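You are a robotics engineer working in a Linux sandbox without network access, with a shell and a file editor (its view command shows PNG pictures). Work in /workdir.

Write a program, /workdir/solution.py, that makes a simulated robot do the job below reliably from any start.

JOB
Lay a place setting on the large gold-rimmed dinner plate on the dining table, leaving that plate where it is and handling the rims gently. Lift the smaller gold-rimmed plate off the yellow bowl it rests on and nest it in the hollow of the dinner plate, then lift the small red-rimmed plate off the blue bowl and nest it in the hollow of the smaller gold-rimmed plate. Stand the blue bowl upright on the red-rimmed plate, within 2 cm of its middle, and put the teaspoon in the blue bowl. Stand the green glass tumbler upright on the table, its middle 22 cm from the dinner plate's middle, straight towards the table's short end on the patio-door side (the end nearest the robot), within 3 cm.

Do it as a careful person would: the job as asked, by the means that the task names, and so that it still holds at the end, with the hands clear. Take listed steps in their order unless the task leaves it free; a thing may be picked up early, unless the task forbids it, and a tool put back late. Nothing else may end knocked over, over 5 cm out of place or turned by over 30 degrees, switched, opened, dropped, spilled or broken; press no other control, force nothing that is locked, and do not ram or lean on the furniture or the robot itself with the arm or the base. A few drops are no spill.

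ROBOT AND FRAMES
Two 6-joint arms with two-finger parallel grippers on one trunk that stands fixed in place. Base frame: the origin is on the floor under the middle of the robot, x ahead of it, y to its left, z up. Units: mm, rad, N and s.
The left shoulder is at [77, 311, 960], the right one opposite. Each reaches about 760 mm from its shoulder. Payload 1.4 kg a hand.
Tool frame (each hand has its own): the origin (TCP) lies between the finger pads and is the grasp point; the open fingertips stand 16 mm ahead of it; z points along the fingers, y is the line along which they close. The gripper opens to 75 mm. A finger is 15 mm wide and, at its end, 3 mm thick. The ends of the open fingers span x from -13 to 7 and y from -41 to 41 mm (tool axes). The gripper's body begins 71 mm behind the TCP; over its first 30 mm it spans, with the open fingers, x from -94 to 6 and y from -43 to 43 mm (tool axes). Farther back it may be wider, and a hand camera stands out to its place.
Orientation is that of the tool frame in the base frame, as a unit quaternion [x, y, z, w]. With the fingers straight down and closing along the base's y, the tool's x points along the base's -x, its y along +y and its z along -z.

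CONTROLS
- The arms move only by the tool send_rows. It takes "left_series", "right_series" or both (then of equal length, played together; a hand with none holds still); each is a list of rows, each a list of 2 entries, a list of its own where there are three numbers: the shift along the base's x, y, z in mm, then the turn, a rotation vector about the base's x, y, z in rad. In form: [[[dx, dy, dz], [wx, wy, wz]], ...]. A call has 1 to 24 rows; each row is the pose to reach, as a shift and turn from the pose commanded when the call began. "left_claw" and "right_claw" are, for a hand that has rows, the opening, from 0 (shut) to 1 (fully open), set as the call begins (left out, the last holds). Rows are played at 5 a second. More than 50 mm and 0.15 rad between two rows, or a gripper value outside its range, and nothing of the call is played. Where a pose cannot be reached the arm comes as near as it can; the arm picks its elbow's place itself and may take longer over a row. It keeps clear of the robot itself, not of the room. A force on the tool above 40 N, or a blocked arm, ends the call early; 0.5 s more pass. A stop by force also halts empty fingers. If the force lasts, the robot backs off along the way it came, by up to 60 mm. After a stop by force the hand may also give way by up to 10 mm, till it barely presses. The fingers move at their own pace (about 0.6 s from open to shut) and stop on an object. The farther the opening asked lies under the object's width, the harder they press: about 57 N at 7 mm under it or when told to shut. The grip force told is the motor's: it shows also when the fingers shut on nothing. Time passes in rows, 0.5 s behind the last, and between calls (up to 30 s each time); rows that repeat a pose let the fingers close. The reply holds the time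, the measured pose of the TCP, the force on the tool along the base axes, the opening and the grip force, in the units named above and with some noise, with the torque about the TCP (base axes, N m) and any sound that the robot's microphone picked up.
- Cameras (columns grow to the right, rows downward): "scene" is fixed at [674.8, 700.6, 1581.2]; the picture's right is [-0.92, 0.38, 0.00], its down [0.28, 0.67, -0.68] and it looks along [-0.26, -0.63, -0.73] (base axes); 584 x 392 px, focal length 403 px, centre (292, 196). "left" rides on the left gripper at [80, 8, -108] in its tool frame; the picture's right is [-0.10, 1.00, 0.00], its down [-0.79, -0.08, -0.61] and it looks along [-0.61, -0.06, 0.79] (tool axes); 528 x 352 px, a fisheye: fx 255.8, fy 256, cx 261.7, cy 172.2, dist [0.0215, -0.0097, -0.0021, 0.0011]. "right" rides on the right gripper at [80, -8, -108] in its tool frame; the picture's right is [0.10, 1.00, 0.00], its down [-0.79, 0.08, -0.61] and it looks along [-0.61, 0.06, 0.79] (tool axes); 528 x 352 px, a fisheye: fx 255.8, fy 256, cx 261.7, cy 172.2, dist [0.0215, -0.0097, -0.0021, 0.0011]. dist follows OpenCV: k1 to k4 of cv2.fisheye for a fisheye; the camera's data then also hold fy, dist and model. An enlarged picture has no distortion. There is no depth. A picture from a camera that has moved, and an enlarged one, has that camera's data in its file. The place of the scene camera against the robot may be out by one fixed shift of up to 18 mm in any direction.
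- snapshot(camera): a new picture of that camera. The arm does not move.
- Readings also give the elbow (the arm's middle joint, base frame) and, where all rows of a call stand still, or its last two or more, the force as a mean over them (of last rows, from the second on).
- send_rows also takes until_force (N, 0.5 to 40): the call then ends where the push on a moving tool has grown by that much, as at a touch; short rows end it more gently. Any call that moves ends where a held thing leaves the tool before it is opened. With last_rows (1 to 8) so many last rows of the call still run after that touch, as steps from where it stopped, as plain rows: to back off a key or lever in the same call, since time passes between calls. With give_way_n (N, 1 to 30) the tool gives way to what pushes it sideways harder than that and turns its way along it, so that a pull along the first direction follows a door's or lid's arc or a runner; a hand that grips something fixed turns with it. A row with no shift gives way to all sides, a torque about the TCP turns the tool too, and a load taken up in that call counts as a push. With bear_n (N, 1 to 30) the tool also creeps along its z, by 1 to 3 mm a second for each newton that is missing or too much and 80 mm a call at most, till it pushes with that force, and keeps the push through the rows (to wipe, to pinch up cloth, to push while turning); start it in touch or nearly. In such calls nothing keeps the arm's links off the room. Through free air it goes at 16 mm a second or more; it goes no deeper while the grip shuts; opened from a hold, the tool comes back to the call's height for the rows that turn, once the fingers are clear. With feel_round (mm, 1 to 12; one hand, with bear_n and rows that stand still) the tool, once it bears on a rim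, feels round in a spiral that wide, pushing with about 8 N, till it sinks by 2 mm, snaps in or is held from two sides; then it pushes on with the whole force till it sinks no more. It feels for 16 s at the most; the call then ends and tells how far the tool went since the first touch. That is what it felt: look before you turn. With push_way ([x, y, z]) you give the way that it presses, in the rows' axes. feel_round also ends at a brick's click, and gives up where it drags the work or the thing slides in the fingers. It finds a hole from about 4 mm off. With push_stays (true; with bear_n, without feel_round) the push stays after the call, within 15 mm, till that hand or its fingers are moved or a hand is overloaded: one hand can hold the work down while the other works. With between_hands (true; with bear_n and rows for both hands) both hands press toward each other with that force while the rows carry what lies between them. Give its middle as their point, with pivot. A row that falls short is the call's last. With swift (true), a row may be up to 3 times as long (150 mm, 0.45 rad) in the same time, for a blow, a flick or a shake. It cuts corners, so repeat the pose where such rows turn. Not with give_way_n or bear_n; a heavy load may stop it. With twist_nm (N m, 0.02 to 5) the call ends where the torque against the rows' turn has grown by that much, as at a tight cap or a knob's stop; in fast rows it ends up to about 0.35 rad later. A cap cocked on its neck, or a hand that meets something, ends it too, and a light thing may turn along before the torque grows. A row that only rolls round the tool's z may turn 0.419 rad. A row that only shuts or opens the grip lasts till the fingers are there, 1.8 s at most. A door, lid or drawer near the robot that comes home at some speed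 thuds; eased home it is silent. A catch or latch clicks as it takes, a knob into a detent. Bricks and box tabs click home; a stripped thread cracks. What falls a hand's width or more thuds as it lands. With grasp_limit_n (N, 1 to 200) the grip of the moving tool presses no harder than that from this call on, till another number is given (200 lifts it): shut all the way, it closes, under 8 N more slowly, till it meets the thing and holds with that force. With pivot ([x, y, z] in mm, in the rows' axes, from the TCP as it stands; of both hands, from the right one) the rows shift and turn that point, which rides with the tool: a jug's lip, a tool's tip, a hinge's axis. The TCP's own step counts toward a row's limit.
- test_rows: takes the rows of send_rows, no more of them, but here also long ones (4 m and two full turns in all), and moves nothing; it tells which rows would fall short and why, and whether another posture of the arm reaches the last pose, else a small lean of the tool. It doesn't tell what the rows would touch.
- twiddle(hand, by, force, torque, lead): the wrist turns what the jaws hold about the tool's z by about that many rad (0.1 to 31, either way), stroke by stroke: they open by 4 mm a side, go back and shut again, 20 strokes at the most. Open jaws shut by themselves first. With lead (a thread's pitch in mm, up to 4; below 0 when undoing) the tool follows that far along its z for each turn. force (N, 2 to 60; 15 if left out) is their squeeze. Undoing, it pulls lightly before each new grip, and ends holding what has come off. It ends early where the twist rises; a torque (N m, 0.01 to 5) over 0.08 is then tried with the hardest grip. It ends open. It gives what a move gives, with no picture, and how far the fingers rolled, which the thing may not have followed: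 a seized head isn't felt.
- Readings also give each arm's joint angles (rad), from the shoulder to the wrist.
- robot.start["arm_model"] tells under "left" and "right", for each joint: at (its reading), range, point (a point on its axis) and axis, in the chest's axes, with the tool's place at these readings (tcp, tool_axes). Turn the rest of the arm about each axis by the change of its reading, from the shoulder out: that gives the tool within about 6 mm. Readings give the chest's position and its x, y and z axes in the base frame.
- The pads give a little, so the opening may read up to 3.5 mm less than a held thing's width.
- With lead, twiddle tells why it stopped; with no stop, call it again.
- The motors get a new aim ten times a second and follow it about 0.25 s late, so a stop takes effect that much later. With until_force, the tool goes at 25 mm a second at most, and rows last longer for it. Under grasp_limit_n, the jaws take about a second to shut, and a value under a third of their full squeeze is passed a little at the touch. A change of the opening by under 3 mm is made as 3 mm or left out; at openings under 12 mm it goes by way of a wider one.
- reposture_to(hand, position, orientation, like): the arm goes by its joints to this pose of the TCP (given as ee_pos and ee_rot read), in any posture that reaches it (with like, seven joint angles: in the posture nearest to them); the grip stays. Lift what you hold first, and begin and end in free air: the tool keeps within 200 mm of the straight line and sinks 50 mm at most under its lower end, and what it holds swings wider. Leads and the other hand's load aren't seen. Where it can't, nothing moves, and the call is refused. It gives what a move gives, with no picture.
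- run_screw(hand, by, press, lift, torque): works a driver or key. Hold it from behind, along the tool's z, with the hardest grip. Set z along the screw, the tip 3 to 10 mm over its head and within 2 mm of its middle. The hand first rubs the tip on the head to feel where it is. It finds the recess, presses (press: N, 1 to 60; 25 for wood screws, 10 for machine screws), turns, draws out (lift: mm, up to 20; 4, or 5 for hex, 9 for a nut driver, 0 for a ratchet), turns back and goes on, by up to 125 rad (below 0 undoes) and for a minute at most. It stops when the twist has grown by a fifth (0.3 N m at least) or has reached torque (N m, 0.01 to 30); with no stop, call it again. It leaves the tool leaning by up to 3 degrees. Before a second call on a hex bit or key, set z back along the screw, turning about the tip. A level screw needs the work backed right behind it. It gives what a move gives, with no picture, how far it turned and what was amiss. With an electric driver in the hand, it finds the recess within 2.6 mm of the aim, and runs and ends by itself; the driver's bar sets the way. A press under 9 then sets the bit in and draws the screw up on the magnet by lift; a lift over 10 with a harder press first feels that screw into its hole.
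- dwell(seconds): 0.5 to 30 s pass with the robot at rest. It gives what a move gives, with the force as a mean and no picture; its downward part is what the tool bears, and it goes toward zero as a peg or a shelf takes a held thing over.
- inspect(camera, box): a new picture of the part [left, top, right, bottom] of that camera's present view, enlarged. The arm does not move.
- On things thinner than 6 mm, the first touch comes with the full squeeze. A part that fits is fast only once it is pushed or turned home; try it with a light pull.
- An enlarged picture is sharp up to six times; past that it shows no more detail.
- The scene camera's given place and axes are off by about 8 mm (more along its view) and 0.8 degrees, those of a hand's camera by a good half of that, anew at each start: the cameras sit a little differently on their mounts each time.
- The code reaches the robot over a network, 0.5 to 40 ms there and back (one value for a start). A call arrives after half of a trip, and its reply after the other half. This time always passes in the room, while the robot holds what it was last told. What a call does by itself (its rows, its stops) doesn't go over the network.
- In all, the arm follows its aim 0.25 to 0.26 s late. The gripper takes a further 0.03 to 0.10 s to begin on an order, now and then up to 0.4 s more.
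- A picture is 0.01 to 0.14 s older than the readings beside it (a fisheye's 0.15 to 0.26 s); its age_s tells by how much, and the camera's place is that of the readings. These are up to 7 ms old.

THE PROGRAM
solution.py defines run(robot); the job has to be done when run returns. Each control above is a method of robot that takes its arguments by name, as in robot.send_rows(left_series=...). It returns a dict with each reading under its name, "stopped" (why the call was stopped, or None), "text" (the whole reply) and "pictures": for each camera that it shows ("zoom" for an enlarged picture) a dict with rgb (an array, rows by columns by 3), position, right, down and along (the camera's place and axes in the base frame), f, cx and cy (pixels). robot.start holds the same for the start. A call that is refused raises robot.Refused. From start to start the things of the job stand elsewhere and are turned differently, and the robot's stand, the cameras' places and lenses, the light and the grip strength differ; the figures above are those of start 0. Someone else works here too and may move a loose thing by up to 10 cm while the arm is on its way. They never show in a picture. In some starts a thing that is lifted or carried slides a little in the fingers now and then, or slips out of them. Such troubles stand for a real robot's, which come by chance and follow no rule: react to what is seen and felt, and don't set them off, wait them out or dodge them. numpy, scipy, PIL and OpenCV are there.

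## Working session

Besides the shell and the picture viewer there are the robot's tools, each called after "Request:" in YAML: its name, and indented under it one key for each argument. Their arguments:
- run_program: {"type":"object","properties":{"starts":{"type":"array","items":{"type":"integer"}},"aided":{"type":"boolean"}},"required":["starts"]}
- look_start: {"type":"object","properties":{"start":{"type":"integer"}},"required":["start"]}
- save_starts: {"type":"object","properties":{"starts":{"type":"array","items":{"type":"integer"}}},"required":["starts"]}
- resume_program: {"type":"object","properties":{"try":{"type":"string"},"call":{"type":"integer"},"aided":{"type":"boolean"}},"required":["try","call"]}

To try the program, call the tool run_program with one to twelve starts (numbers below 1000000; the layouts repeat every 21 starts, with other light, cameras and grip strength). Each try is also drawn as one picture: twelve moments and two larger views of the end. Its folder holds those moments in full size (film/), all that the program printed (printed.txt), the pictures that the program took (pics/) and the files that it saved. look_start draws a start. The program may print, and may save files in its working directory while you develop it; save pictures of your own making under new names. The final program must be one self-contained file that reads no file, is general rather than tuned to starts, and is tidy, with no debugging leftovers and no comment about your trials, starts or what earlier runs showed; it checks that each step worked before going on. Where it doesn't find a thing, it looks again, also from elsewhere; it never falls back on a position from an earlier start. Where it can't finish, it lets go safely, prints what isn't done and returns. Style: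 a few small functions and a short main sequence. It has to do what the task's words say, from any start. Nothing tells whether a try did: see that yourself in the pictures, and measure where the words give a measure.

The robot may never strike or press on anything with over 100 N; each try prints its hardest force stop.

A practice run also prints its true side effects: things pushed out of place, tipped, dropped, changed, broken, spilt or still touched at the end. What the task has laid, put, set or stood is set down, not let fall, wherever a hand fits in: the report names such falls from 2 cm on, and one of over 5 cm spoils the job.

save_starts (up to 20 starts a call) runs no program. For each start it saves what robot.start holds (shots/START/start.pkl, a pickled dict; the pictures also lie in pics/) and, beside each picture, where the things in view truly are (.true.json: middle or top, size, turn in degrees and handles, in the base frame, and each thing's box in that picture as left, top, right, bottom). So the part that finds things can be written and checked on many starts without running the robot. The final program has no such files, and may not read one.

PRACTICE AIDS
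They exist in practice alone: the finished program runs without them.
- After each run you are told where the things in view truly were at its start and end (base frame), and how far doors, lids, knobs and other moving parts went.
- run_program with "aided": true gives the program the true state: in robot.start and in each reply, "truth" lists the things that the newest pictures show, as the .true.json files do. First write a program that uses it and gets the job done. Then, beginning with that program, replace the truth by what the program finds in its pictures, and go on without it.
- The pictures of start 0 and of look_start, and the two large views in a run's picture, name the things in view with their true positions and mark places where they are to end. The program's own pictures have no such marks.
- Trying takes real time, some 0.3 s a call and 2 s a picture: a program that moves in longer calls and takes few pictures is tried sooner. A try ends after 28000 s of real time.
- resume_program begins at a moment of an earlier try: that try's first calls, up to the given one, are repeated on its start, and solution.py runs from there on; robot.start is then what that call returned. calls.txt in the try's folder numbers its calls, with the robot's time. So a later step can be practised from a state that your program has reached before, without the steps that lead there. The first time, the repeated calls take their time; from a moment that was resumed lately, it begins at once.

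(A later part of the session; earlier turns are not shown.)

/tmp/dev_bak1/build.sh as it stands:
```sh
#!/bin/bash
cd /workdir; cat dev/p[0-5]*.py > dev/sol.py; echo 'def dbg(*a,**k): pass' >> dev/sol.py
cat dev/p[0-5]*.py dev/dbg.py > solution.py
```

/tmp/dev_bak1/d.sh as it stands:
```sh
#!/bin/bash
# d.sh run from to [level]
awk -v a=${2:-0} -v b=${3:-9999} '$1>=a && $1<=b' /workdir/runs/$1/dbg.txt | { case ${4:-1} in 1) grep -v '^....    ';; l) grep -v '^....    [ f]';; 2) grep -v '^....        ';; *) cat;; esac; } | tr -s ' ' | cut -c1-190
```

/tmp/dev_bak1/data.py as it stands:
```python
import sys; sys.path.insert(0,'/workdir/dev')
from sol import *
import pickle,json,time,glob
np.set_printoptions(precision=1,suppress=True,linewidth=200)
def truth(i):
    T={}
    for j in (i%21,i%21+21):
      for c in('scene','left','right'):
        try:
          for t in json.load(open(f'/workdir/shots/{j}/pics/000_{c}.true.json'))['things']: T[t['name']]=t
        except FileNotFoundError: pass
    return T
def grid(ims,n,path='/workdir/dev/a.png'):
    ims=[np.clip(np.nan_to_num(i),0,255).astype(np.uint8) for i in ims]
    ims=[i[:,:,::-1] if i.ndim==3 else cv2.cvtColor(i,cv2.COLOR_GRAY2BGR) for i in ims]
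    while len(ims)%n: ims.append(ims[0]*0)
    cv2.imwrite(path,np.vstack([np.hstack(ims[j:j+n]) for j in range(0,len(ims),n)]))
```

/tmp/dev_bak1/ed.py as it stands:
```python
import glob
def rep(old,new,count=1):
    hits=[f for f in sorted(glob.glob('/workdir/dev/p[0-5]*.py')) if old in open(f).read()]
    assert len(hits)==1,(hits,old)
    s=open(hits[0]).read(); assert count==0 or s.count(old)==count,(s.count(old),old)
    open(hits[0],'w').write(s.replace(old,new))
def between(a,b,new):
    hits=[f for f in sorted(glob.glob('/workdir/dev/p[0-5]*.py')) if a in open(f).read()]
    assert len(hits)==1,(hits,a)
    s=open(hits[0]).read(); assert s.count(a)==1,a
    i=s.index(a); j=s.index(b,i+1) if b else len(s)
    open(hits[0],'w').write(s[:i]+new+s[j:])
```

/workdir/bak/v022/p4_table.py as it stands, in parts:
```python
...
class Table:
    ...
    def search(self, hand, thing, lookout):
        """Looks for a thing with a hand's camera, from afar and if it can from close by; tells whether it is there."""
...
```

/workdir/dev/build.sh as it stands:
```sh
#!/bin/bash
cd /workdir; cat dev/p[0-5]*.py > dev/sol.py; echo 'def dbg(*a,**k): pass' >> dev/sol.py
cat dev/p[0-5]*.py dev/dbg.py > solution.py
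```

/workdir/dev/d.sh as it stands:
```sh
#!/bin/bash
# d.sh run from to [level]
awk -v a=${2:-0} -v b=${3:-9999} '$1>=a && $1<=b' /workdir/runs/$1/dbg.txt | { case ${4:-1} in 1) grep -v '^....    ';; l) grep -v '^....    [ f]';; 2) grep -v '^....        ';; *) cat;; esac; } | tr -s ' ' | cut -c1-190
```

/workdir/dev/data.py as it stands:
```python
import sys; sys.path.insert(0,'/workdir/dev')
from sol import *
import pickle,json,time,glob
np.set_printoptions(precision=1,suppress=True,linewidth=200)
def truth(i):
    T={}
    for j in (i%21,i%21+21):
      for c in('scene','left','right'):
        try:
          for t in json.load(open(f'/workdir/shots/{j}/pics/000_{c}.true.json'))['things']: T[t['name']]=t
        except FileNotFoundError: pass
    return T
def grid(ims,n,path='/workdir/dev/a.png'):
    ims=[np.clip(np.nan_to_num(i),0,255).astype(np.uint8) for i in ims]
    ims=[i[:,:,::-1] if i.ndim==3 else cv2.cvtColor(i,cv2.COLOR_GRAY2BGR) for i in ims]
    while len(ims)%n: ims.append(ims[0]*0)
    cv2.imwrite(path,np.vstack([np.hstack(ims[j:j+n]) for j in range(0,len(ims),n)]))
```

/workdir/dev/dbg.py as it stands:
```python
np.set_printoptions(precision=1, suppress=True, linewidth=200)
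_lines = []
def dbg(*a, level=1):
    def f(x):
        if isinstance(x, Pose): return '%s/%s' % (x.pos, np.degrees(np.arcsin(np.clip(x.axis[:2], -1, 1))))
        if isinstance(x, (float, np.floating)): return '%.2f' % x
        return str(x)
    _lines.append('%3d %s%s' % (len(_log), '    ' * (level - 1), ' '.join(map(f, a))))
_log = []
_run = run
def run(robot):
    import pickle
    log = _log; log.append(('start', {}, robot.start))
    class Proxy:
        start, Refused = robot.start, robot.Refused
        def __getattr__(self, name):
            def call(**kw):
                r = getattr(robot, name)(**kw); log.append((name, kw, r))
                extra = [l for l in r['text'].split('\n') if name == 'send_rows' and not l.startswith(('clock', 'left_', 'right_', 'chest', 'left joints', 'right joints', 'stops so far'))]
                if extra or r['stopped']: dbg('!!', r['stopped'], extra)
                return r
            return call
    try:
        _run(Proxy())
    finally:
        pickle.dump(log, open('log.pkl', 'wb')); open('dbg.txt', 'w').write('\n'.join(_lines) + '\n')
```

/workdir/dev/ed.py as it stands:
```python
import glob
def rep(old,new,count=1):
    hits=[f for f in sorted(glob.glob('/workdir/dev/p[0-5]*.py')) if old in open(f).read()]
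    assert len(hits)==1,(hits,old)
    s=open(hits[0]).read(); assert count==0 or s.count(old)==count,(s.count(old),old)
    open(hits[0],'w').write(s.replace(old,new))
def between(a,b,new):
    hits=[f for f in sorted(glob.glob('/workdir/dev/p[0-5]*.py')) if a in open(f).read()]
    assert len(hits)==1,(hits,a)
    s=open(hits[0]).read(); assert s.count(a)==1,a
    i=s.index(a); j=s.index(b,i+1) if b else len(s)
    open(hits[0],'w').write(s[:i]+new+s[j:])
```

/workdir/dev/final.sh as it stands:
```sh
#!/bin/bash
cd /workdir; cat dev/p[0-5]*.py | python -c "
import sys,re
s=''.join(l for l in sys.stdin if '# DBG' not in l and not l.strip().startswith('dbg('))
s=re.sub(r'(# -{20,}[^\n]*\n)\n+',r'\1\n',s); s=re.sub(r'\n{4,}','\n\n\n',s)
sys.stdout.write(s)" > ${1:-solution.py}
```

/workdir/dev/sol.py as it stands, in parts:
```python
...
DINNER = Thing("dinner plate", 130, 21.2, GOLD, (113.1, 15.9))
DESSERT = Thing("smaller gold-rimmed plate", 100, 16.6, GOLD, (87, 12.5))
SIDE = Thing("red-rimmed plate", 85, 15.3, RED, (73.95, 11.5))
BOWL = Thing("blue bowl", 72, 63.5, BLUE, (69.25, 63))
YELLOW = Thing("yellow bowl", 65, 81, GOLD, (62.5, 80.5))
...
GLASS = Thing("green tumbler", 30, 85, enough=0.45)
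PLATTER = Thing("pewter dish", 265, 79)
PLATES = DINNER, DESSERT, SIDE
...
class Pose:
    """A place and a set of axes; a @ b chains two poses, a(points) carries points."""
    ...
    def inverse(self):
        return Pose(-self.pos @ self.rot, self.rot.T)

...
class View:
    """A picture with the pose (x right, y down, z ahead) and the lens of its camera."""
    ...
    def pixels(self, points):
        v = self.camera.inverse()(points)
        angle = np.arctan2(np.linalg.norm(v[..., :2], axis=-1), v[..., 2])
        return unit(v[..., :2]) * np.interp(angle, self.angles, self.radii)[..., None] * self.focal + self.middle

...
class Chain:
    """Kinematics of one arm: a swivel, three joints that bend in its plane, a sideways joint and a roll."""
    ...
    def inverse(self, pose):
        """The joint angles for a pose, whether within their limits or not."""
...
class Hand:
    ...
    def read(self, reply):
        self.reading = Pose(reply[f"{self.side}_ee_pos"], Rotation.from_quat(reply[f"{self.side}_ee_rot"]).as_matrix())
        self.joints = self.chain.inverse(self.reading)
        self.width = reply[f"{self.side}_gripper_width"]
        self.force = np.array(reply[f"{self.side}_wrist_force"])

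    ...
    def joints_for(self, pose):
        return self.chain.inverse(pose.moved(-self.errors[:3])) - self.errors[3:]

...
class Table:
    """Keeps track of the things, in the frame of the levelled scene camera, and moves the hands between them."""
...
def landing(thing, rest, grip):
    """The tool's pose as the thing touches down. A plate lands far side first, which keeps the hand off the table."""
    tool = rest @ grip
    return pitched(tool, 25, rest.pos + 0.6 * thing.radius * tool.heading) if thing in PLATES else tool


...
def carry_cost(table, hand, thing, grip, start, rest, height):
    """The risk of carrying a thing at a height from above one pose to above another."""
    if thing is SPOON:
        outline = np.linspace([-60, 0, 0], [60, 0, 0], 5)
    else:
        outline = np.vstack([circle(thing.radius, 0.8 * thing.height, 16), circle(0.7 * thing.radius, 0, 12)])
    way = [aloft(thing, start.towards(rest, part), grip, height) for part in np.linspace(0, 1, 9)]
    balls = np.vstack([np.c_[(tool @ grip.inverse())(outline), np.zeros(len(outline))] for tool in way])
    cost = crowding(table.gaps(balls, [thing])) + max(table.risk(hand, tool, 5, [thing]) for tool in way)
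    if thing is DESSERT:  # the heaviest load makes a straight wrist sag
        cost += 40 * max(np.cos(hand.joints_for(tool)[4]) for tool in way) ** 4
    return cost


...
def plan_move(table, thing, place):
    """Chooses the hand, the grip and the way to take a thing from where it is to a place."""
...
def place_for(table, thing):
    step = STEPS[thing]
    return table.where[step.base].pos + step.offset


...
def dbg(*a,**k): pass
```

```bash
cd /workdir && python - <<'E'
import pickle,numpy as np,sys
sys.path.insert(0,'dev')
from sol import *
np.set_printoptions(precision=1,suppress=True,linewidth=200)
log=pickle.load(open('runs/032_start188/log.pkl','rb'))
ch=Chain(log[0][2],'left'); print(np.degrees(ch.limits))
for i in range(61,72):
    n,kw,r=log[i]
    if n!='send_rows': continue
    p=Pose(r['left_ee_pos'],Rotation.from_quat(r['left_ee_rot']).as_matrix())
    a=kw['left_series'][-1]
    print(i,p.pos,np.degrees(ch.inverse(p)),r['left_wrist_force'],r['left_wrist_torque'],len(kw['left_series']),np.array(a[0]),np.degrees(a[1]))
import cv2
ims=[]
for i in (64,67,69):
    pic=log[i][2]['pictures']['scene']; c=View(pic).pixels(np.array([[540,-70,830.]]))[0].astype(int)
    ims.append(cv2.resize(pic['rgb'][c[1]-55:c[1]+55,c[0]-80:c[0]+60],None,fx=3.5,fy=3.5,interpolation=cv2.INTER_CUBIC))
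cv2.imwrite('dev/a.png',np.hstack(ims)[...,::-1])
E
cat > dev/outs.py <<'E'
import glob,re,sys,numpy as np
rows=[]
for f in sorted(glob.glob('/workdir/runs/0*/dbg.txt')):
    run=f.split('/')[-2]
    if int(run[:3])<int(sys.argv[1]): continue
    L=open(f).read().split('\n'); d={}
    for i,l in enumerate(L):
        m=re.search(r'(touch|flat|out) (dessert|side).* tip \[(.*?)\]',l)
        if m:
            d[m[1]]=(float(m[3].split()[2]),np.array(re.search(r'go \[(.*?)\]',L[i-1])[1].split(),float))
            if m[1]=='out' and m[2]==sys.argv[2]: rows.append((run,d['touch'][0],d['flat'][0],d['flat'][1][2],d['out'][0],d['out'][1][2],np.hypot(*d['out'][1][:2])))
rows.sort(key=lambda r:r[2])
print('run touch flat lag out lag side')
for r in rows[:int(sys.argv[3])]: print(r[0],np.round(r[1:],1))
print(np.round(np.percentile([r[1:] for r in rows],[0,10,50,90,100],axis=0),1))
E
python dev/outs.py 20 dessert 10; python dev/outs.py 20 side 4
```

```text
[[-148.   -88.   -11.7  -88.   -88.  -118. ]
 [ 173.   118.   161.3   88.    88.   118. ]]
61 [538.  -94.2 812.1] [-54.1  83.8  17.6  39.2 -54.3  53.7] [-0.1, 0.7, -2.2] [-0.11, 0.41, -0.01] 4 [  2.1   0.8 -20.6] [ 1.1  0.7 -0.1]
62 [536.8 -90.6 805.5] [-54.   82.5  22.1  35.9 -54.3  54.5] [-0.9, 0.8, -1.3] [-0.08, 0.34, 0.05] 4 [ -1.6   2.7 -10.1] [ 0.8  0.5 -0.1]
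63 [535.8 -91.4 797.5] [-54.1  84.6  19.1  37.9 -54.2  54.1] [-1.4, 1.0, -1.5] [0.02, 0.08, -0.09] 5 [ -4.2  -2.5 -17.5] [ 0.1  2.5 -1.2]
65 [534.5 -90.  794.7] [-54.1  84.7  19.2  38.5 -54.1  53.6] [-0.7, -0.2, 0.2] [0.03, 0.07, 0.0] 4 [ -4.7   0.7 -17.8] [ 0.9  3.  -1.4]
66 [533.3 -88.5 781.8] [-53.7  89.7   9.   47.6 -51.6  50.4] [2.4, -3.6, -0.7] [0.01, 0.09, -0.04] 7 [ -0.8   0.9 -12.9] [-1.2  4.2  0.4]
68 [508.4 -87.6 804.9] [-56.   78.9  27.1  41.5 -55.5  46.6] [-5.1, 12.2, 3.9] [-0.06, -0.09, 0.01] 10 [-35.2  -6.7  15.2] [ 0.2 -1.1  0.1]
70 [498.1 -88.8 860.7] [-56.9  72.1  27.7  49.8 -55.7  45.2] [6.1, -9.1, -3.1] [0.04, 0.01, -0.06] 5 [-1.1  4.2 76.2] [-0.7 -2.7  1.7]
71 [539.   93.4 925.8] [-37.1  47.3  48.8  59.9 -39.5  32.5] [5.7, -5.9, 0.4] [0.04, -0.01, 0.0] 23 [ 40.9 186.3  57.6] [-14.2  12.8  19.7]
run touch flat lag out lag side
032_start188 [799.7 782.6   4.2 805.4 -12.3  10.7]
021_start110 [ 8.005e+02  7.883e+02 -4.200e+00  7.977e+02  2.000e-01  2.900e+00]
021_start118 [796.7 789.6  -7.6 797.2   2.3   2.3]
023_start146 [798.9 790.4  -4.9 798.4   2.    0.9]
021_start109 [798.9 790.5  -7.8 798.    2.4   2.3]
028_start173 [796.9 790.5  -8.  799.2   1.2   1. ]
026_start152 [797.2 790.6  -7.5 798.    2.5   1.3]
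020_start97 [804.3 790.7  -2.2 799.6   1.1   2.1]
028_start172 [800.5 790.8  -7.  798.    2.7   1.6]
030_start172 [801.3 790.8  -6.4 798.2   2.6   0.9]
[[ 7.962e+02  7.826e+02 -1.140e+01  7.972e+02 -1.230e+01  1.000e-01]
 [ 7.982e+02  7.909e+02 -9.600e+00  7.989e+02  1.200e+00  5.000e-01]
 [ 8.008e+02  7.945e+02 -8.200e+00  8.016e+02  3.000e+00  1.300e+00]
 [ 8.040e+02  7.967e+02 -6.300e+00  8.036e+02  3.900e+00  2.300e+00]
 [ 8.069e+02  7.993e+02  4.200e+00  8.061e+02  5.100e+00  1.070e+01]]
run touch flat lag out lag side
021_start116 [799.  790.6  -4.  796.7   3.8   2.3]
020_start95 [798.4 790.9  -4.6 798.3   2.6   1.6]
025_start137 [797.5 790.9  -4.6 798.5   2.3   1.8]
028_start171 [802.2 791.1  -5.6 799.7   1.4   1.2]
[[ 7.975e+02  7.906e+02 -7.600e+00  7.967e+02 -6.400e+00  4.000e-01]
 [ 8.002e+02  7.922e+02 -6.400e+00  7.994e+02  1.500e+00  1.000e+00]
 [ 8.081e+02  7.979e+02 -4.800e+00  8.049e+02  2.900e+00  1.600e+00]
 [ 8.122e+02  8.004e+02 -3.800e+00  8.078e+02  3.700e+00  2.400e+00]
 [ 8.159e+02  8.023e+02 -2.200e+00  8.152e+02  6.600e+00  5.000e+00]]
```

View /workdir/dev/a.png

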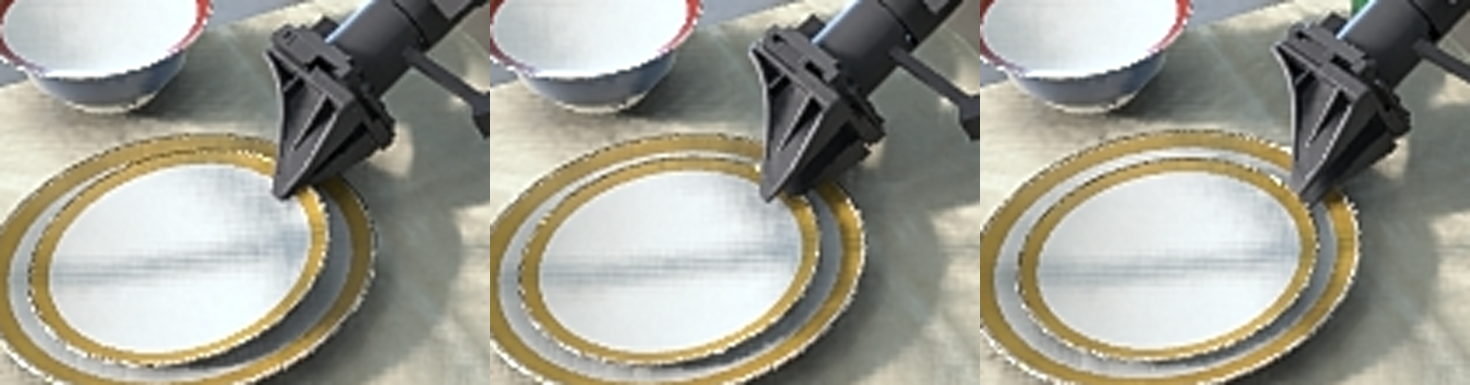

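```bash
cd /workdir/dev && cat > t33.py <<'E'
from data import *
import t30
def layout(i):
    if i>=21: return t30.layout(i)
    T=truth(i); c=lambda k:[t for n,t in T.items() if k in n][0]; P=lambda k,z=770:np.r_[c(k)['centre'][:2],z]
    Y=P('dessert')
    W={YELLOW:Y,PLATTER:Y+[-10,430,0],DINNER:P('dinner'),DESSERT:P('dessert',851),SIDE:P('side',826),BOWL:P('side'),GLASS:P('tumbler')}
    return {t:Pose(p) for t,p in W.items()}
def one(i):
    tb=Table(t30.Fake); tb.where=layout(i); o=[]
    tb.hands[0].errors[6]=np.radians(float(sys.argv[2]))
    for th in (DESSERT,SIDE):
        place=place_for(tb,th)
        try:
            p=plan_move(tb,th,place); j=np.degrees(p.hand.joints_for(landing(th,p.rest,p.grip))); k=np.degrees(p.hand.joints_for(p.start@p.grip))
            if min(j[2],k[2])<55: o.append(f'{th.name[:3]} {p.hand.side[0]} cost {p.cost:.0f} elbow {k[2]:.0f}>{j[2]:.0f} side {j[4]:.0f}')
        except Setback: o.append('NONE')
        tb.where[th]=Pose(place)
    return f'{i}: {o}\n' if o else ''
if __name__=='__main__':
    import multiprocessing as mp
    with mp.Pool() as P: print(*P.map(one,eval(sys.argv[1])),sep='')
E
timeout 280 python t33.py 'range(100)' 0; timeout 280 python t33.py 'range(21)' -4
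```

```text
2: ['sma l cost 7 elbow 111>54 side -56']
8: ['red l cost 17 elbow 46>116 side 16']
25: ['sma l cost 6 elbow 111>46 side -60']
29: ['red l cost 27 elbow 39>98 side 16']
38: ['red l cost 25 elbow 46>128 side 18']
45: ['red r cost 9 elbow 137>53 side 58']
50: ['red r cost 7 elbow 122>45 side 53']
53: ['sma l cost 14 elbow 102>22 side -60']
58: ['sma l cost 6 elbow 111>37 side -60']
64: ['red l cost 27 elbow 33>126 side 2']
68: ['sma l cost 7 elbow 106>45 side -60']
71: ['red l cost 20 elbow 35>99 side 4']
78: ['sma l cost 7 elbow 106>49 side -59']
88: ['sma l cost 7 elbow 111>55 side -56']
89: ['red r cost 11 elbow 137>48 side 58']
91: ['sma l cost 10 elbow 111>43 side -55']

2: ['sma l cost 7 elbow 111>54 side -56']
8: ['red l cost 17 elbow 46>116 side 16']
```

```bash
cd /workdir/dev && grep PLAN ../runs/032_start188/dbg.txt && python - <<'E'
from ed import *
rep('''    if thing is DESSERT:  # the heaviest''','''    if thing in PLATES:  # a stretched arm is too unsteady to draw a finger out from between two plates
        cost += max(0, 50 - np.degrees(hand.joints_for(landing(thing, rest, grip))[2])) ** 2 / 10
    if thing is DESSERT:  # the heaviest''')
E
bash build.sh; timeout 400 python t33.py '[2,8,20,25,29,38,45,50,53,58,64,68,71,78,88,89,91]' 0; bash final.sh
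```

```text
 38 PLAN smaller gold-rimmed plate left 8.62 [(30, 18), (10, 18)] 900.97
 81 PLAN red-rimmed plate right 8.57 [(40, 18), (10, 18)] 896.61
125 PLAN blue bowl right 5.02 [(19, 72), (20, 72)] 832.41
165 PLAN teaspoon left 162.73 [(-116, 90), (-67, 37)] 899.40
210 PLAN green tumbler right 3.00 [(0, 70), (0, 70)] 803.29
2: ['sma l cost 7 elbow 111>54 side -56']
8: ['red l cost 17 elbow 46>116 side 16']
25: ['sma l cost 8 elbow 111>46 side -60']
29: ['red l cost 27 elbow 39>98 side 16']
38: ['red l cost 25 elbow 46>128 side 18']
45: ['red r cost 9 elbow 137>53 side 58']
64: ['red l cost 27 elbow 33>126 side 2']
71: ['red l cost 20 elbow 35>99 side 4']
78: ['sma l cost 7 elbow 106>49 side -59']
88: ['sma l cost 7 elbow 111>55 side -56']
89: ['red r cost 11 elbow 137>48 side 58']
```

Request:
run_program:
  starts: [188]

```text
start 188: the program ran to its end; ended at 310 s after 221 calls; force stops 0; side effects: none; picture: runs/033_start188/film.png
truly, at the start (base frame, mm): gold rimmed dessert plate middle [580.0, 220.0, 859.0], turned -180.0 degrees; gold rimmed dinner plate middle [604.0, -78.0, 781.0], turned 180.0 degrees; holiday side plate middle [580.0, -309.0, 834.0], turned -180.0 degrees; blue cereal bowl middle [580.0, -310.0, 802.0], turned -180.0 degrees; green juice tumbler middle [331.0, -292.0, 813.0], turned 136.0 degrees; teaspoon middle [425.0, 205.0, 773.0], turned 64.0 degrees; yellow latte bowl middle [580.0, 220.0, 810.0], turned -180.0 degrees; pewter centerpiece dish middle [570.0, 650.0, 810.0], turned -180.0 degrees
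truly, at the end (base frame, mm): gold rimmed dessert plate middle [604.0, -75.0, 782.0], turned 159.0 degrees; gold rimmed dinner plate middle [604.0, -78.0, 781.0], turned -180.0 degrees; holiday side plate middle [606.0, -76.0, 785.0], turned 161.0 degrees; blue cereal bowl middle [594.0, -71.0, 813.0], turned -174.0 degrees; green juice tumbler middle [602.0, -298.0, 813.0], turned 133.0 degrees; teaspoon middle [599.0, -94.0, 821.0], turned 79.0 degrees; yellow latte bowl middle [580.0, 220.0, 810.0], turned 180.0 degrees
The place is laid.
```

```bash
cd /workdir && bash dev/d.sh 032_start188 155 204 3 | grep -v -E 'find (green|yellow|red|teasp)' | awk '$1>=184 || /RESULT/' | cut -c1-150; python - <<'E'
import pickle,numpy as np,sys,cv2
sys.path.insert(0,'dev')
from sol import *
np.set_printoptions(precision=1,suppress=True,linewidth=200)
log=pickle.load(open('runs/032_start188/log.pkl','rb')); ch=Chain(log[0][2],'left'); ims=[]
for i in range(184,202):
    n,kw,r=log[i]
    if n=='snapshot' and kw['camera']=='scene':
        print(i,[(t['name'][:4],t['centre']) for t in r['truth'] if 'blue' in t['name']],np.degrees(ch.inverse(Pose(r['left_ee_pos'],Rotation.from_quat(r['left_ee_rot']).as_matrix()))))
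        pic=r['pictures']['scene']; c=View(pic).pixels(np.array([[600,-50,870.]]))[0].astype(int)
        ims.append(cv2.resize(pic['rgb'][c[1]-50:c[1]+50,c[0]-60:c[0]+60],None,fx=3.5,fy=3.5,interpolation=cv2.INTER_CUBIC))
cv2.imwrite('dev/a.png',np.hstack(ims[-3:])[...,::-1])
E
cat > dev/bowlshift.py <<'E'
import glob,re,sys,numpy as np
o=[]
for f in sorted(glob.glob('/workdir/runs/0*/dbg.txt')):
    run=f.split('/')[-2]
    if int(run[:3])<22: continue
    t=open(f).read(); r=[np.array(m.split(),float)[:2] for m in re.findall(r'RESULT blue bowl \[(.*?)\]',t)]
    if len(r)>1 and 'PLAN teasp' in t: o.append((round(np.linalg.norm(r[-1]-r[-2]),1),run[:3]+run[9:],(r[-1]-r[-2]).round().tolist(),re.findall(r'PLAN teaspoon (.*\])',t)[-1]))
for x in sorted(o)[::-1][:12]: print(*x)
print(len(o))
E
python dev/bowlshift.py
```

```text
157 RESULT blue bowl [-3.1 1.1 -0.2] 0.21
184 shut spoon [425 205 773 1 64] tip [441.5 226.8 771.8] pitch 89.65 w 7.70 F [ 1.1 -2.2 1.7]
185 go [1.9 1. 3.2] [ 0.2 -0.5 0. ] [-0.5 0.6 -2.6] 7.70
186 lift spoon [423 204 897 1 64] tip [438.1 224.4 896.2] pitch 89.50 w 7.70 F [-0.5 0.6 -2.6]
187 go [ -2.9 -1.5 -10.2] [ 0.5 1. -0.2] [ 3.7 -0.7 1.2] 7.70
188 go [ 1.6 -3.1 8.2] [-0.4 -0.8 0. ] [-13.9 7.3 -0.9] 7.70
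189 go [ 0.1 -0. 3.3] [-0.5 -0.7 -0. ] [-4.5 3.3 -0.8] 7.70
190 over spoon [589 -98 890 53 61] tip [612.7 -85.6 887.2] pitch 37.26 w 7.70 F [-4.5 3.3 -0.8]
191 find blue bowl [610.2 -65.1 783.8]/[ 0.1 -0.4] 0.67
192 find blue bowl [617.3 -72.7 788.3]/[-0.9 0.5] 0.65
192 learn left miss [-7.1 7.6 -4.5] [0.8 1. ] seen 0.65 sd [0.8 1.2 0.8] chi 7.97
192 errors [-13.3 14.4 1.8] [ 0.3 -0.1 -0.7 -2.8 -0.4 -3.5]
193 go [ 1.9 0.4 -0.8] [-0.1 0.1 -0.1] [-10.8 6.4 1. ] 7.70
194 low spoon [ 594 -105 853 55 59] tip [611.1 -86.1 845.3] pitch 36.56 w 7.70 F [-10.8 6.4 1. ]
195 go [ 1.9 -0.5 -0.7] [-0.1 -0.1 -0.1] [-0.6 1.3 0.1] 7.70
196 go [ 0.4 -0.6 -2.7] [ 0.1 0.2 -0.1] [-6.7 3. 1.1] 7.70
197 touch spoon [ 594 -106 830 55 59] tip [612.6 -85.2 822.3] pitch 36.32 w 7.70 F [-6.7 3. 1.1]
199 go [1.1 0.7 4.7] [ 0. -0.4 -0.1] [ 4.4 -3. -1.1] 27.70
200 out spoon [593 -95 821 33 63] tip [595. -45.1 886.1] pitch 35.99 w 27.70 F [ 4.4 -3. -1.1]
204 find blue bowl [605.9 -63.5 782.4]/[ 0. -0.3] 0.92
19.2 022125 [13.0, -14.0] left 160.51 [(-116, 90), (-67, 37)]
8.6 023125 [-7.0, 5.0] left 163.62 [(-116, 90), (-57, 37)]
6.5 025146 [-6.0, 4.0] left 188.45 [(-120, 90), (-57, 37)]
5.3 032188 [-4.0, 3.0] left 162.73 [(-116, 90), (-67, 37)]
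4.5 023133 [-4.0, 2.0] left 64.38 [(24, 80), (-30, 41)]
4.3 025125 [-4.0, 2.0] left 172.01 [(-116, 90), (-67, 37)]
1.7 028172 [-2.0, -1.0] left 82.06 [(-67, 50), (-15, 59)]
1.5 027168 [0.0, 2.0] left 87.54 [(-21, 50), (-45, 59)]
1.4 026154 [1.0, 1.0] left 59.08 [(24, 80), (-30, 41)]
0.8 028170 [-1.0, 0.0] left 51.16 [(-80, 80), (-60, 41)]
0.8 027167 [-1.0, 0.0] right 160.11 [(61, 50), (2, 56)]
0.7 023136 [-1.0, -0.0] right 53.10 [(96, 60), (7, 71)]
74Traceback (most recent call last):
  File "<stdin>", line 9, in <module>
KeyError: 'left_ee_pos'
```

```bash
cd /workdir && cmp solution.py runs/033_start188/solution.py && cp solution.py bak/final_b.py && mkdir -p bak/v033 && cp dev/p[0-5]*.py bak/v033/ && grep -c -i -E 'dbg|truth' solution.py; md5sum solution.py
```

```text
0
aa4049625c5db89e317786a642a16aea  solution.py
```

Request:
run_program:
  starts: [193,194,195,196,197,198,199,200,201,202,209,212]

```text
start 193: the program ran to its end; ended at 327 s after 238 calls; force stops 1, the hardest at 40 N; side effects: none; picture: runs/034_start193/film.png
truly, at the start (base frame, mm): gold rimmed dessert plate middle [530.0, 220.0, 859.0], turned -180.0 degrees; gold rimmed dinner plate middle [523.0, -80.0, 781.0], turned 180.0 degrees; holiday side plate middle [530.0, -309.0, 834.0], turned -180.0 degrees; blue cereal bowl middle [530.0, -310.0, 802.0], turned -180.0 degrees; green juice tumbler middle [306.0, -137.0, 813.0], turned -107.0 degrees; teaspoon middle [303.0, 49.0, 773.0], turned -68.0 degrees; yellow latte bowl middle [530.0, 220.0, 810.0], turned -180.0 degrees; pewter centerpiece dish middle [520.0, 650.0, 810.0], turned -180.0 degrees; red ceramic tree middle [830.0, 250.0, 880.0], turned -180.0 degrees
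truly, at the end (base frame, mm): gold rimmed dessert plate middle [521.0, -80.0, 782.0], turned 142.0 degrees; gold rimmed dinner plate middle [523.0, -80.0, 781.0], turned -180.0 degrees; holiday side plate middle [522.0, -83.0, 785.0], turned -160.0 degrees; blue cereal bowl middle [521.0, -82.0, 813.0], turned -170.0 degrees; green juice tumbler middle [523.0, -296.0, 813.0], turned -108.0 degrees; teaspoon middle [520.0, -62.0, 820.0], turned -87.0 degrees; yellow latte bowl middle [530.0, 220.0, 810.0], turned -180.0 degrees; pewter centerpiece dish middle [520.0, 650.0, 810.0], turned -180.0 degrees
Setback with the teaspoon: stopped in row 2 (left hand): the force on the tool passed its limit at 40 N (the readings are from after the stop); the commanded pose is now the measured one
The place is laid.

start 194: the program ran to its end; ended at 380 s after 234 calls; force stops 0; side effects: none; picture: runs/034_start194/film.png
truly, at the start (base frame, mm): gold rimmed dessert plate middle [530.0, 320.0, 859.0], turned -180.0 degrees; gold rimmed dinner plate middle [495.0, 97.0, 781.0], turned 180.0 degrees; holiday side plate middle [530.0, -209.0, 834.0], turned -180.0 degrees; blue cereal bowl middle [530.0, -210.0, 802.0], turned -180.0 degrees; green juice tumbler middle [308.0, 48.0, 813.0], turned -21.0 degrees; teaspoon middle [368.0, 315.0, 773.0], turned 99.0 degrees; pewter centerpiece dish middle [520.0, 750.0, 810.0], turned -180.0 degrees; yellow latte bowl middle [530.0, 320.0, 810.0], turned -180.0 degrees
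truly, at the end (base frame, mm): gold rimmed dessert plate middle [495.0, 94.0, 782.0], turned 162.0 degrees; gold rimmed dinner plate middle [495.0, 97.0, 781.0], turned 180.0 degrees; holiday side plate middle [495.0, 94.0, 785.0], turned -159.0 degrees; blue cereal bowl middle [496.0, 94.0, 813.0], turned 178.0 degrees; green juice tumbler middle [498.0, -119.0, 813.0], turned -26.0 degrees; teaspoon middle [498.0, 73.0, 820.0], turned 98.0 degrees
The place is laid.

start 195: the program ran to its end; ended at 279 s after 206 calls; force stops 0; side effects: none; picture: runs/034_start195/film.png
truly, at the start (base frame, mm): gold rimmed dessert plate middle [480.0, 220.0, 859.0], turned -180.0 degrees; gold rimmed dinner plate middle [449.0, -75.0, 781.0], turned 180.0 degrees; holiday side plate middle [480.0, -309.0, 834.0], turned -180.0 degrees; blue cereal bowl middle [480.0, -310.0, 802.0], turned -180.0 degrees; green juice tumbler middle [341.0, -295.0, 813.0], turned 16.0 degrees; dining table top [740.0, 725.0, 770.0], turned -180.0 degrees; teaspoon middle [282.0, 172.0, 773.0], turned -114.0 degrees; yellow latte bowl middle [480.0, 220.0, 810.0], turned -180.0 degrees; pewter centerpiece dish middle [470.0, 650.0, 810.0], turned -180.0 degrees
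truly, at the end (base frame, mm): gold rimmed dessert plate middle [449.0, -74.0, 782.0], turned 149.0 degrees; gold rimmed dinner plate middle [449.0, -75.0, 781.0], turned -180.0 degrees; holiday side plate middle [448.0, -75.0, 785.0], turned -147.0 degrees; blue cereal bowl middle [447.0, -74.0, 813.0], turned -176.0 degrees; green juice tumbler middle [449.0, -295.0, 813.0], turned 15.0 degrees; teaspoon middle [468.0, -76.0, 821.0], turned 171.0 degrees; yellow latte bowl middle [480.0, 220.0, 810.0], turned 179.0 degrees; pewter centerpiece dish middle [470.0, 650.0, 810.0], turned -180.0 degrees
The place is laid.

start 196: the program ran to its end; ended at 376 s after 261 calls; force stops 0; side effects: none; picture: runs/034_start196/film.png
truly, at the start (base frame, mm): gold rimmed dessert plate middle [580.0, 270.0, 859.0], turned -180.0 degrees; gold rimmed dinner plate middle [613.0, -15.0, 781.0], turned 180.0 degrees; holiday side plate middle [580.0, -259.0, 834.0], turned -180.0 degrees; blue cereal bowl middle [580.0, -260.0, 802.0], turned -180.0 degrees; green juice tumbler middle [435.0, -218.0, 813.0], turned -80.0 degrees; teaspoon middle [390.0, 257.0, 773.0], turned -155.0 degrees; yellow latte bowl middle [580.0, 270.0, 810.0], turned -180.0 degrees; pewter centerpiece dish middle [570.0, 700.0, 810.0], turned -180.0 degrees
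truly, at the end (base frame, mm): gold rimmed dessert plate middle [613.0, -15.0, 782.0], turned 160.0 degrees; gold rimmed dinner plate middle [613.0, -15.0, 781.0], turned -180.0 degrees; holiday side plate middle [614.0, -17.0, 785.0], turned 170.0 degrees; blue cereal bowl middle [610.0, -13.0, 813.0], turned 178.0 degrees; green juice tumbler middle [614.0, -236.0, 813.0], turned -81.0 degrees; teaspoon middle [628.0, -24.0, 821.0], turned 150.0 degrees; yellow latte bowl middle [580.0, 270.0, 810.0], turned 180.0 degrees
The place is laid.

start 197: the program ran to its end; ended at 304 s after 219 calls; force stops 0; side effects: none; picture: runs/034_start197/film.png
truly, at the start (base frame, mm): gold rimmed dessert plate middle [530.0, 270.0, 859.0], turned -180.0 degrees; gold rimmed dinner plate middle [544.0, -14.0, 781.0], turned 180.0 degrees; holiday side plate middle [530.0, -259.0, 834.0], turned -180.0 degrees; blue cereal bowl middle [530.0, -260.0, 802.0], turned -180.0 degrees; green juice tumbler middle [349.0, -168.0, 813.0], turned 118.0 degrees; teaspoon middle [379.0, 226.0, 773.0], turned -123.0 degrees; yellow latte bowl middle [530.0, 270.0, 810.0], turned -180.0 degrees; pewter centerpiece dish middle [520.0, 700.0, 810.0], turned -180.0 degrees; red ceramic tree middle [830.0, 300.0, 880.0], turned -180.0 degrees
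truly, at the end (base frame, mm): gold rimmed dessert plate middle [541.0, -13.0, 782.0], turned 149.0 degrees; gold rimmed dinner plate middle [544.0, -14.0, 781.0], turned -180.0 degrees; holiday side plate middle [541.0, -15.0, 785.0], turned 143.0 degrees; blue cereal bowl middle [542.0, -15.0, 813.0], turned 178.0 degrees; green juice tumbler middle [540.0, -232.0, 813.0], turned 118.0 degrees; teaspoon middle [563.0, -10.0, 821.0], turned -162.0 degrees; yellow latte bowl middle [530.0, 270.0, 810.0], turned 180.0 degrees
The place is laid.

start 198: the program ran to its end; ended at 297 s after 217 calls; force stops 0; side effects: none; picture: runs/034_start198/film.png
truly, at the start (base frame, mm): gold rimmed dessert plate middle [530.0, 320.0, 859.0], turned -180.0 degrees; gold rimmed dinner plate middle [602.0, 65.0, 781.0], turned 180.0 degrees; holiday side plate middle [530.0, -209.0, 834.0], turned -180.0 degrees; blue cereal bowl middle [530.0, -210.0, 802.0], turned -180.0 degrees; green juice tumbler middle [291.0, -156.0, 813.0], turned 178.0 degrees; teaspoon middle [301.0, 320.0, 773.0], turned 120.0 degrees; pewter centerpiece dish middle [520.0, 750.0, 810.0], turned -180.0 degrees; yellow latte bowl middle [530.0, 320.0, 810.0], turned -180.0 degrees
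truly, at the end (base frame, mm): gold rimmed dessert plate middle [600.0, 65.0, 782.0], turned 160.0 degrees; gold rimmed dinner plate middle [602.0, 65.0, 781.0], turned 180.0 degrees; holiday side plate middle [603.0, 64.0, 785.0], turned 172.0 degrees; blue cereal bowl middle [607.0, 65.0, 813.0], turned 178.0 degrees; green juice tumbler middle [609.0, -153.0, 813.0], turned 178.0 degrees; teaspoon middle [621.0, 49.0, 820.0], turned 124.0 degrees; yellow latte bowl middle [530.0, 320.0, 810.0], turned 180.0 degrees
The place is laid.

start 199: the program ran to its end; ended at 274 s after 198 calls; force stops 0; side effects: none; picture: runs/034_start199/film.png
truly, at the start (base frame, mm): gold rimmed dessert plate middle [530.0, 220.0, 859.0], turned -180.0 degrees; gold rimmed dinner plate middle [520.0, -9.0, 781.0], turned 180.0 degrees; holiday side plate middle [530.0, -309.0, 834.0], turned -180.0 degrees; blue cereal bowl middle [530.0, -310.0, 802.0], turned -180.0 degrees; green juice tumbler middle [393.0, -239.0, 813.0], turned -11.0 degrees; teaspoon middle [322.0, 2.0, 773.0], turned 119.0 degrees; yellow latte bowl middle [530.0, 220.0, 810.0], turned -180.0 degrees; pewter centerpiece dish middle [520.0, 650.0, 810.0], turned -180.0 degrees; red ceramic tree middle [830.0, 250.0, 880.0], turned -180.0 degrees
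truly, at the end (base frame, mm): gold rimmed dessert plate middle [517.0, -9.0, 782.0], turned 159.0 degrees; gold rimmed dinner plate middle [520.0, -9.0, 781.0], turned 180.0 degrees; holiday side plate middle [517.0, -9.0, 785.0], turned -179.0 degrees; blue cereal bowl middle [517.0, -9.0, 813.0], turned 179.0 degrees; green juice tumbler middle [522.0, -230.0, 813.0], turned -22.0 degrees; teaspoon middle [528.0, -26.0, 821.0], turned 123.0 degrees; yellow latte bowl middle [530.0, 220.0, 810.0], turned 180.0 degrees
The place is laid.

start 200: the program ran to its end; ended at 291 s after 210 calls; force stops 0; side effects: none; picture: runs/034_start200/film.png
truly, at the start (base frame, mm): gold rimmed dessert plate middle [480.0, 270.0, 859.0], turned -180.0 degrees; gold rimmed dinner plate middle [465.0, -24.0, 781.0], turned 180.0 degrees; holiday side plate middle [480.0, -259.0, 834.0], turned -180.0 degrees; blue cereal bowl middle [480.0, -260.0, 802.0], turned -180.0 degrees; green juice tumbler middle [273.0, -225.0, 813.0], turned -106.0 degrees; teaspoon middle [285.0, 280.0, 773.0], turned -97.0 degrees; yellow latte bowl middle [480.0, 270.0, 810.0], turned -180.0 degrees; red ceramic tree middle [780.0, 300.0, 880.0], turned -180.0 degrees; pewter centerpiece dish middle [470.0, 700.0, 810.0], turned -180.0 degrees
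truly, at the end (base frame, mm): gold rimmed dessert plate middle [462.0, -20.0, 782.0], turned 158.0 degrees; gold rimmed dinner plate middle [465.0, -24.0, 781.0], turned -180.0 degrees; holiday side plate middle [461.0, -22.0, 785.0], turned -169.0 degrees; blue cereal bowl middle [461.0, -24.0, 813.0], turned -165.0 degrees; green juice tumbler middle [466.0, -239.0, 813.0], turned -106.0 degrees; teaspoon middle [483.0, -19.0, 821.0], turned -171.0 degrees; yellow latte bowl middle [480.0, 270.0, 810.0], turned 180.0 degrees
The place is laid.

start 201: the program ran to its end; ended at 277 s after 203 calls; force stops 0; side effects: none; picture: runs/034_start201/film.png
truly, at the start (base frame, mm): gold rimmed dessert plate middle [530.0, 220.0, 859.0], turned -180.0 degrees; gold rimmed dinner plate middle [457.0, -8.0, 781.0], turned 180.0 degrees; holiday side plate middle [530.0, -309.0, 834.0], turned -180.0 degrees; blue cereal bowl middle [530.0, -310.0, 802.0], turned -180.0 degrees; green juice tumbler middle [391.0, -269.0, 813.0], turned -59.0 degrees; teaspoon middle [335.0, 237.0, 773.0], turned 174.0 degrees; yellow latte bowl middle [530.0, 220.0, 810.0], turned -180.0 degrees; pewter centerpiece dish middle [520.0, 650.0, 810.0], turned -180.0 degrees; red ceramic tree middle [830.0, 250.0, 880.0], turned -180.0 degrees
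truly, at the end (base frame, mm): gold rimmed dessert plate middle [455.0, -7.0, 782.0], turned 159.0 degrees; gold rimmed dinner plate middle [457.0, -8.0, 781.0], turned -180.0 degrees; holiday side plate middle [455.0, -7.0, 785.0], turned -179.0 degrees; blue cereal bowl middle [454.0, -8.0, 813.0], turned 177.0 degrees; green juice tumbler middle [455.0, -229.0, 813.0], turned -60.0 degrees; teaspoon middle [475.0, -11.0, 820.0], turned 170.0 degrees; yellow latte bowl middle [530.0, 220.0, 810.0], turned 180.0 degrees; pewter centerpiece dish middle [520.0, 650.0, 810.0], turned -180.0 degrees
The place is laid.

start 202: the program ran to its end; ended at 312 s after 219 calls; force stops 0; side effects: none; picture: runs/034_start202/film.png
truly, at the start (base frame, mm): gold rimmed dessert plate middle [530.0, 320.0, 859.0], turned -180.0 degrees; gold rimmed dinner plate middle [525.0, 56.0, 781.0], turned 180.0 degrees; holiday side plate middle [530.0, -209.0, 834.0], turned -180.0 degrees; blue cereal bowl middle [530.0, -210.0, 802.0], turned -180.0 degrees; green juice tumbler middle [312.0, -79.0, 813.0], turned -96.0 degrees; teaspoon middle [316.0, 204.0, 773.0], turned -72.0 degrees; pewter centerpiece dish middle [520.0, 750.0, 810.0], turned -180.0 degrees; yellow latte bowl middle [530.0, 320.0, 810.0], turned -180.0 degrees
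truly, at the end (base frame, mm): gold rimmed dessert plate middle [521.0, 54.0, 782.0], turned 149.0 degrees; gold rimmed dinner plate middle [525.0, 56.0, 781.0], turned -180.0 degrees; holiday side plate middle [521.0, 55.0, 785.0], turned -177.0 degrees; blue cereal bowl middle [522.0, 53.0, 813.0], turned 178.0 degrees; green juice tumbler middle [522.0, -159.0, 813.0], turned -84.0 degrees; teaspoon middle [533.0, 72.0, 821.0], turned -111.0 degrees; yellow latte bowl middle [530.0, 320.0, 810.0], turned 180.0 degrees
The place is laid.

start 209: the program ran to its end; ended at 303 s after 217 calls; force stops 0; side effects: none; picture: runs/034_start209/film.png
truly, at the start (base frame, mm): gold rimmed dessert plate middle [580.0, 220.0, 859.0], turned -180.0 degrees; gold rimmed dinner plate middle [604.0, -78.0, 781.0], turned 180.0 degrees; holiday side plate middle [580.0, -309.0, 834.0], turned -180.0 degrees; blue cereal bowl middle [580.0, -310.0, 802.0], turned -180.0 degrees; green juice tumbler middle [331.0, -292.0, 813.0], turned 136.0 degrees; teaspoon middle [425.0, 205.0, 773.0], turned 64.0 degrees; yellow latte bowl middle [580.0, 220.0, 810.0], turned -180.0 degrees; pewter centerpiece dish middle [570.0, 650.0, 810.0], turned -180.0 degrees
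truly, at the end (base frame, mm): gold rimmed dessert plate middle [601.0, -77.0, 782.0], turned 159.0 degrees; gold rimmed dinner plate middle [604.0, -78.0, 781.0], turned -180.0 degrees; holiday side plate middle [604.0, -79.0, 785.0], turned 153.0 degrees; blue cereal bowl middle [619.0, -84.0, 813.0], turned -148.0 degrees; green juice tumbler middle [607.0, -297.0, 813.0], turned 145.0 degrees; teaspoon middle [609.0, -54.0, 826.0], turned 98.0 degrees; yellow latte bowl middle [580.0, 220.0, 810.0], turned -180.0 degrees
The place is laid.

start 212: the program ran to its end; ended at 294 s after 211 calls; force stops 0; side effects: none; picture: runs/034_start212/film.png
truly, at the start (base frame, mm): gold rimmed dessert plate middle [530.0, 220.0, 859.0], turned -180.0 degrees; gold rimmed dinner plate middle [582.0, -58.0, 781.0], turned 180.0 degrees; holiday side plate middle [530.0, -309.0, 834.0], turned -180.0 degrees; blue cereal bowl middle [530.0, -310.0, 802.0], turned -180.0 degrees; green juice tumbler middle [286.0, -63.0, 813.0], turned 25.0 degrees; teaspoon middle [345.0, 115.0, 773.0], turned 100.0 degrees; yellow latte bowl middle [530.0, 220.0, 810.0], turned -180.0 degrees; pewter centerpiece dish middle [520.0, 650.0, 810.0], turned -180.0 degrees; red ceramic tree middle [830.0, 250.0, 880.0], turned -180.0 degrees
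truly, at the end (base frame, mm): gold rimmed dessert plate middle [579.0, -57.0, 782.0], turned 159.0 degrees; gold rimmed dinner plate middle [581.0, -58.0, 781.0], turned 180.0 degrees; holiday side plate middle [580.0, -58.0, 785.0], turned -179.0 degrees; blue cereal bowl middle [578.0, -59.0, 813.0], turned 177.0 degrees; green juice tumbler middle [586.0, -276.0, 813.0], turned 21.0 degrees; teaspoon middle [588.0, -77.0, 821.0], turned 121.0 degrees; yellow latte bowl middle [530.0, 220.0, 810.0], turned 180.0 degrees; pewter centerpiece dish middle [520.0, 650.0, 810.0], turned -180.0 degrees
The place is laid.
```

```bash
cd /workdir; md5sum solution.py bak/final_b.py; ls runs | tail -15; ls runs/034_start209; cat runs/034_start209/printed.txt; cat runs/034_start193/printed.txt
```

```text
aa4049625c5db89e317786a642a16aea  solution.py
aa4049625c5db89e317786a642a16aea  bak/final_b.py
031_start192
032_start188
033_start188
034_start193
034_start194
034_start195
034_start196
034_start197
034_start198
034_start199
034_start200
034_start201
034_start202
034_start209
034_start212
calls.txt
film
film.png
pics
printed.txt
solution.py
The place is laid.
Setback with the teaspoon: stopped in row 2 (left hand): the force on the tool passed its limit at 40 N (the readings are from after the stop); the commanded pose is now the measured one
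The place is laid.
```

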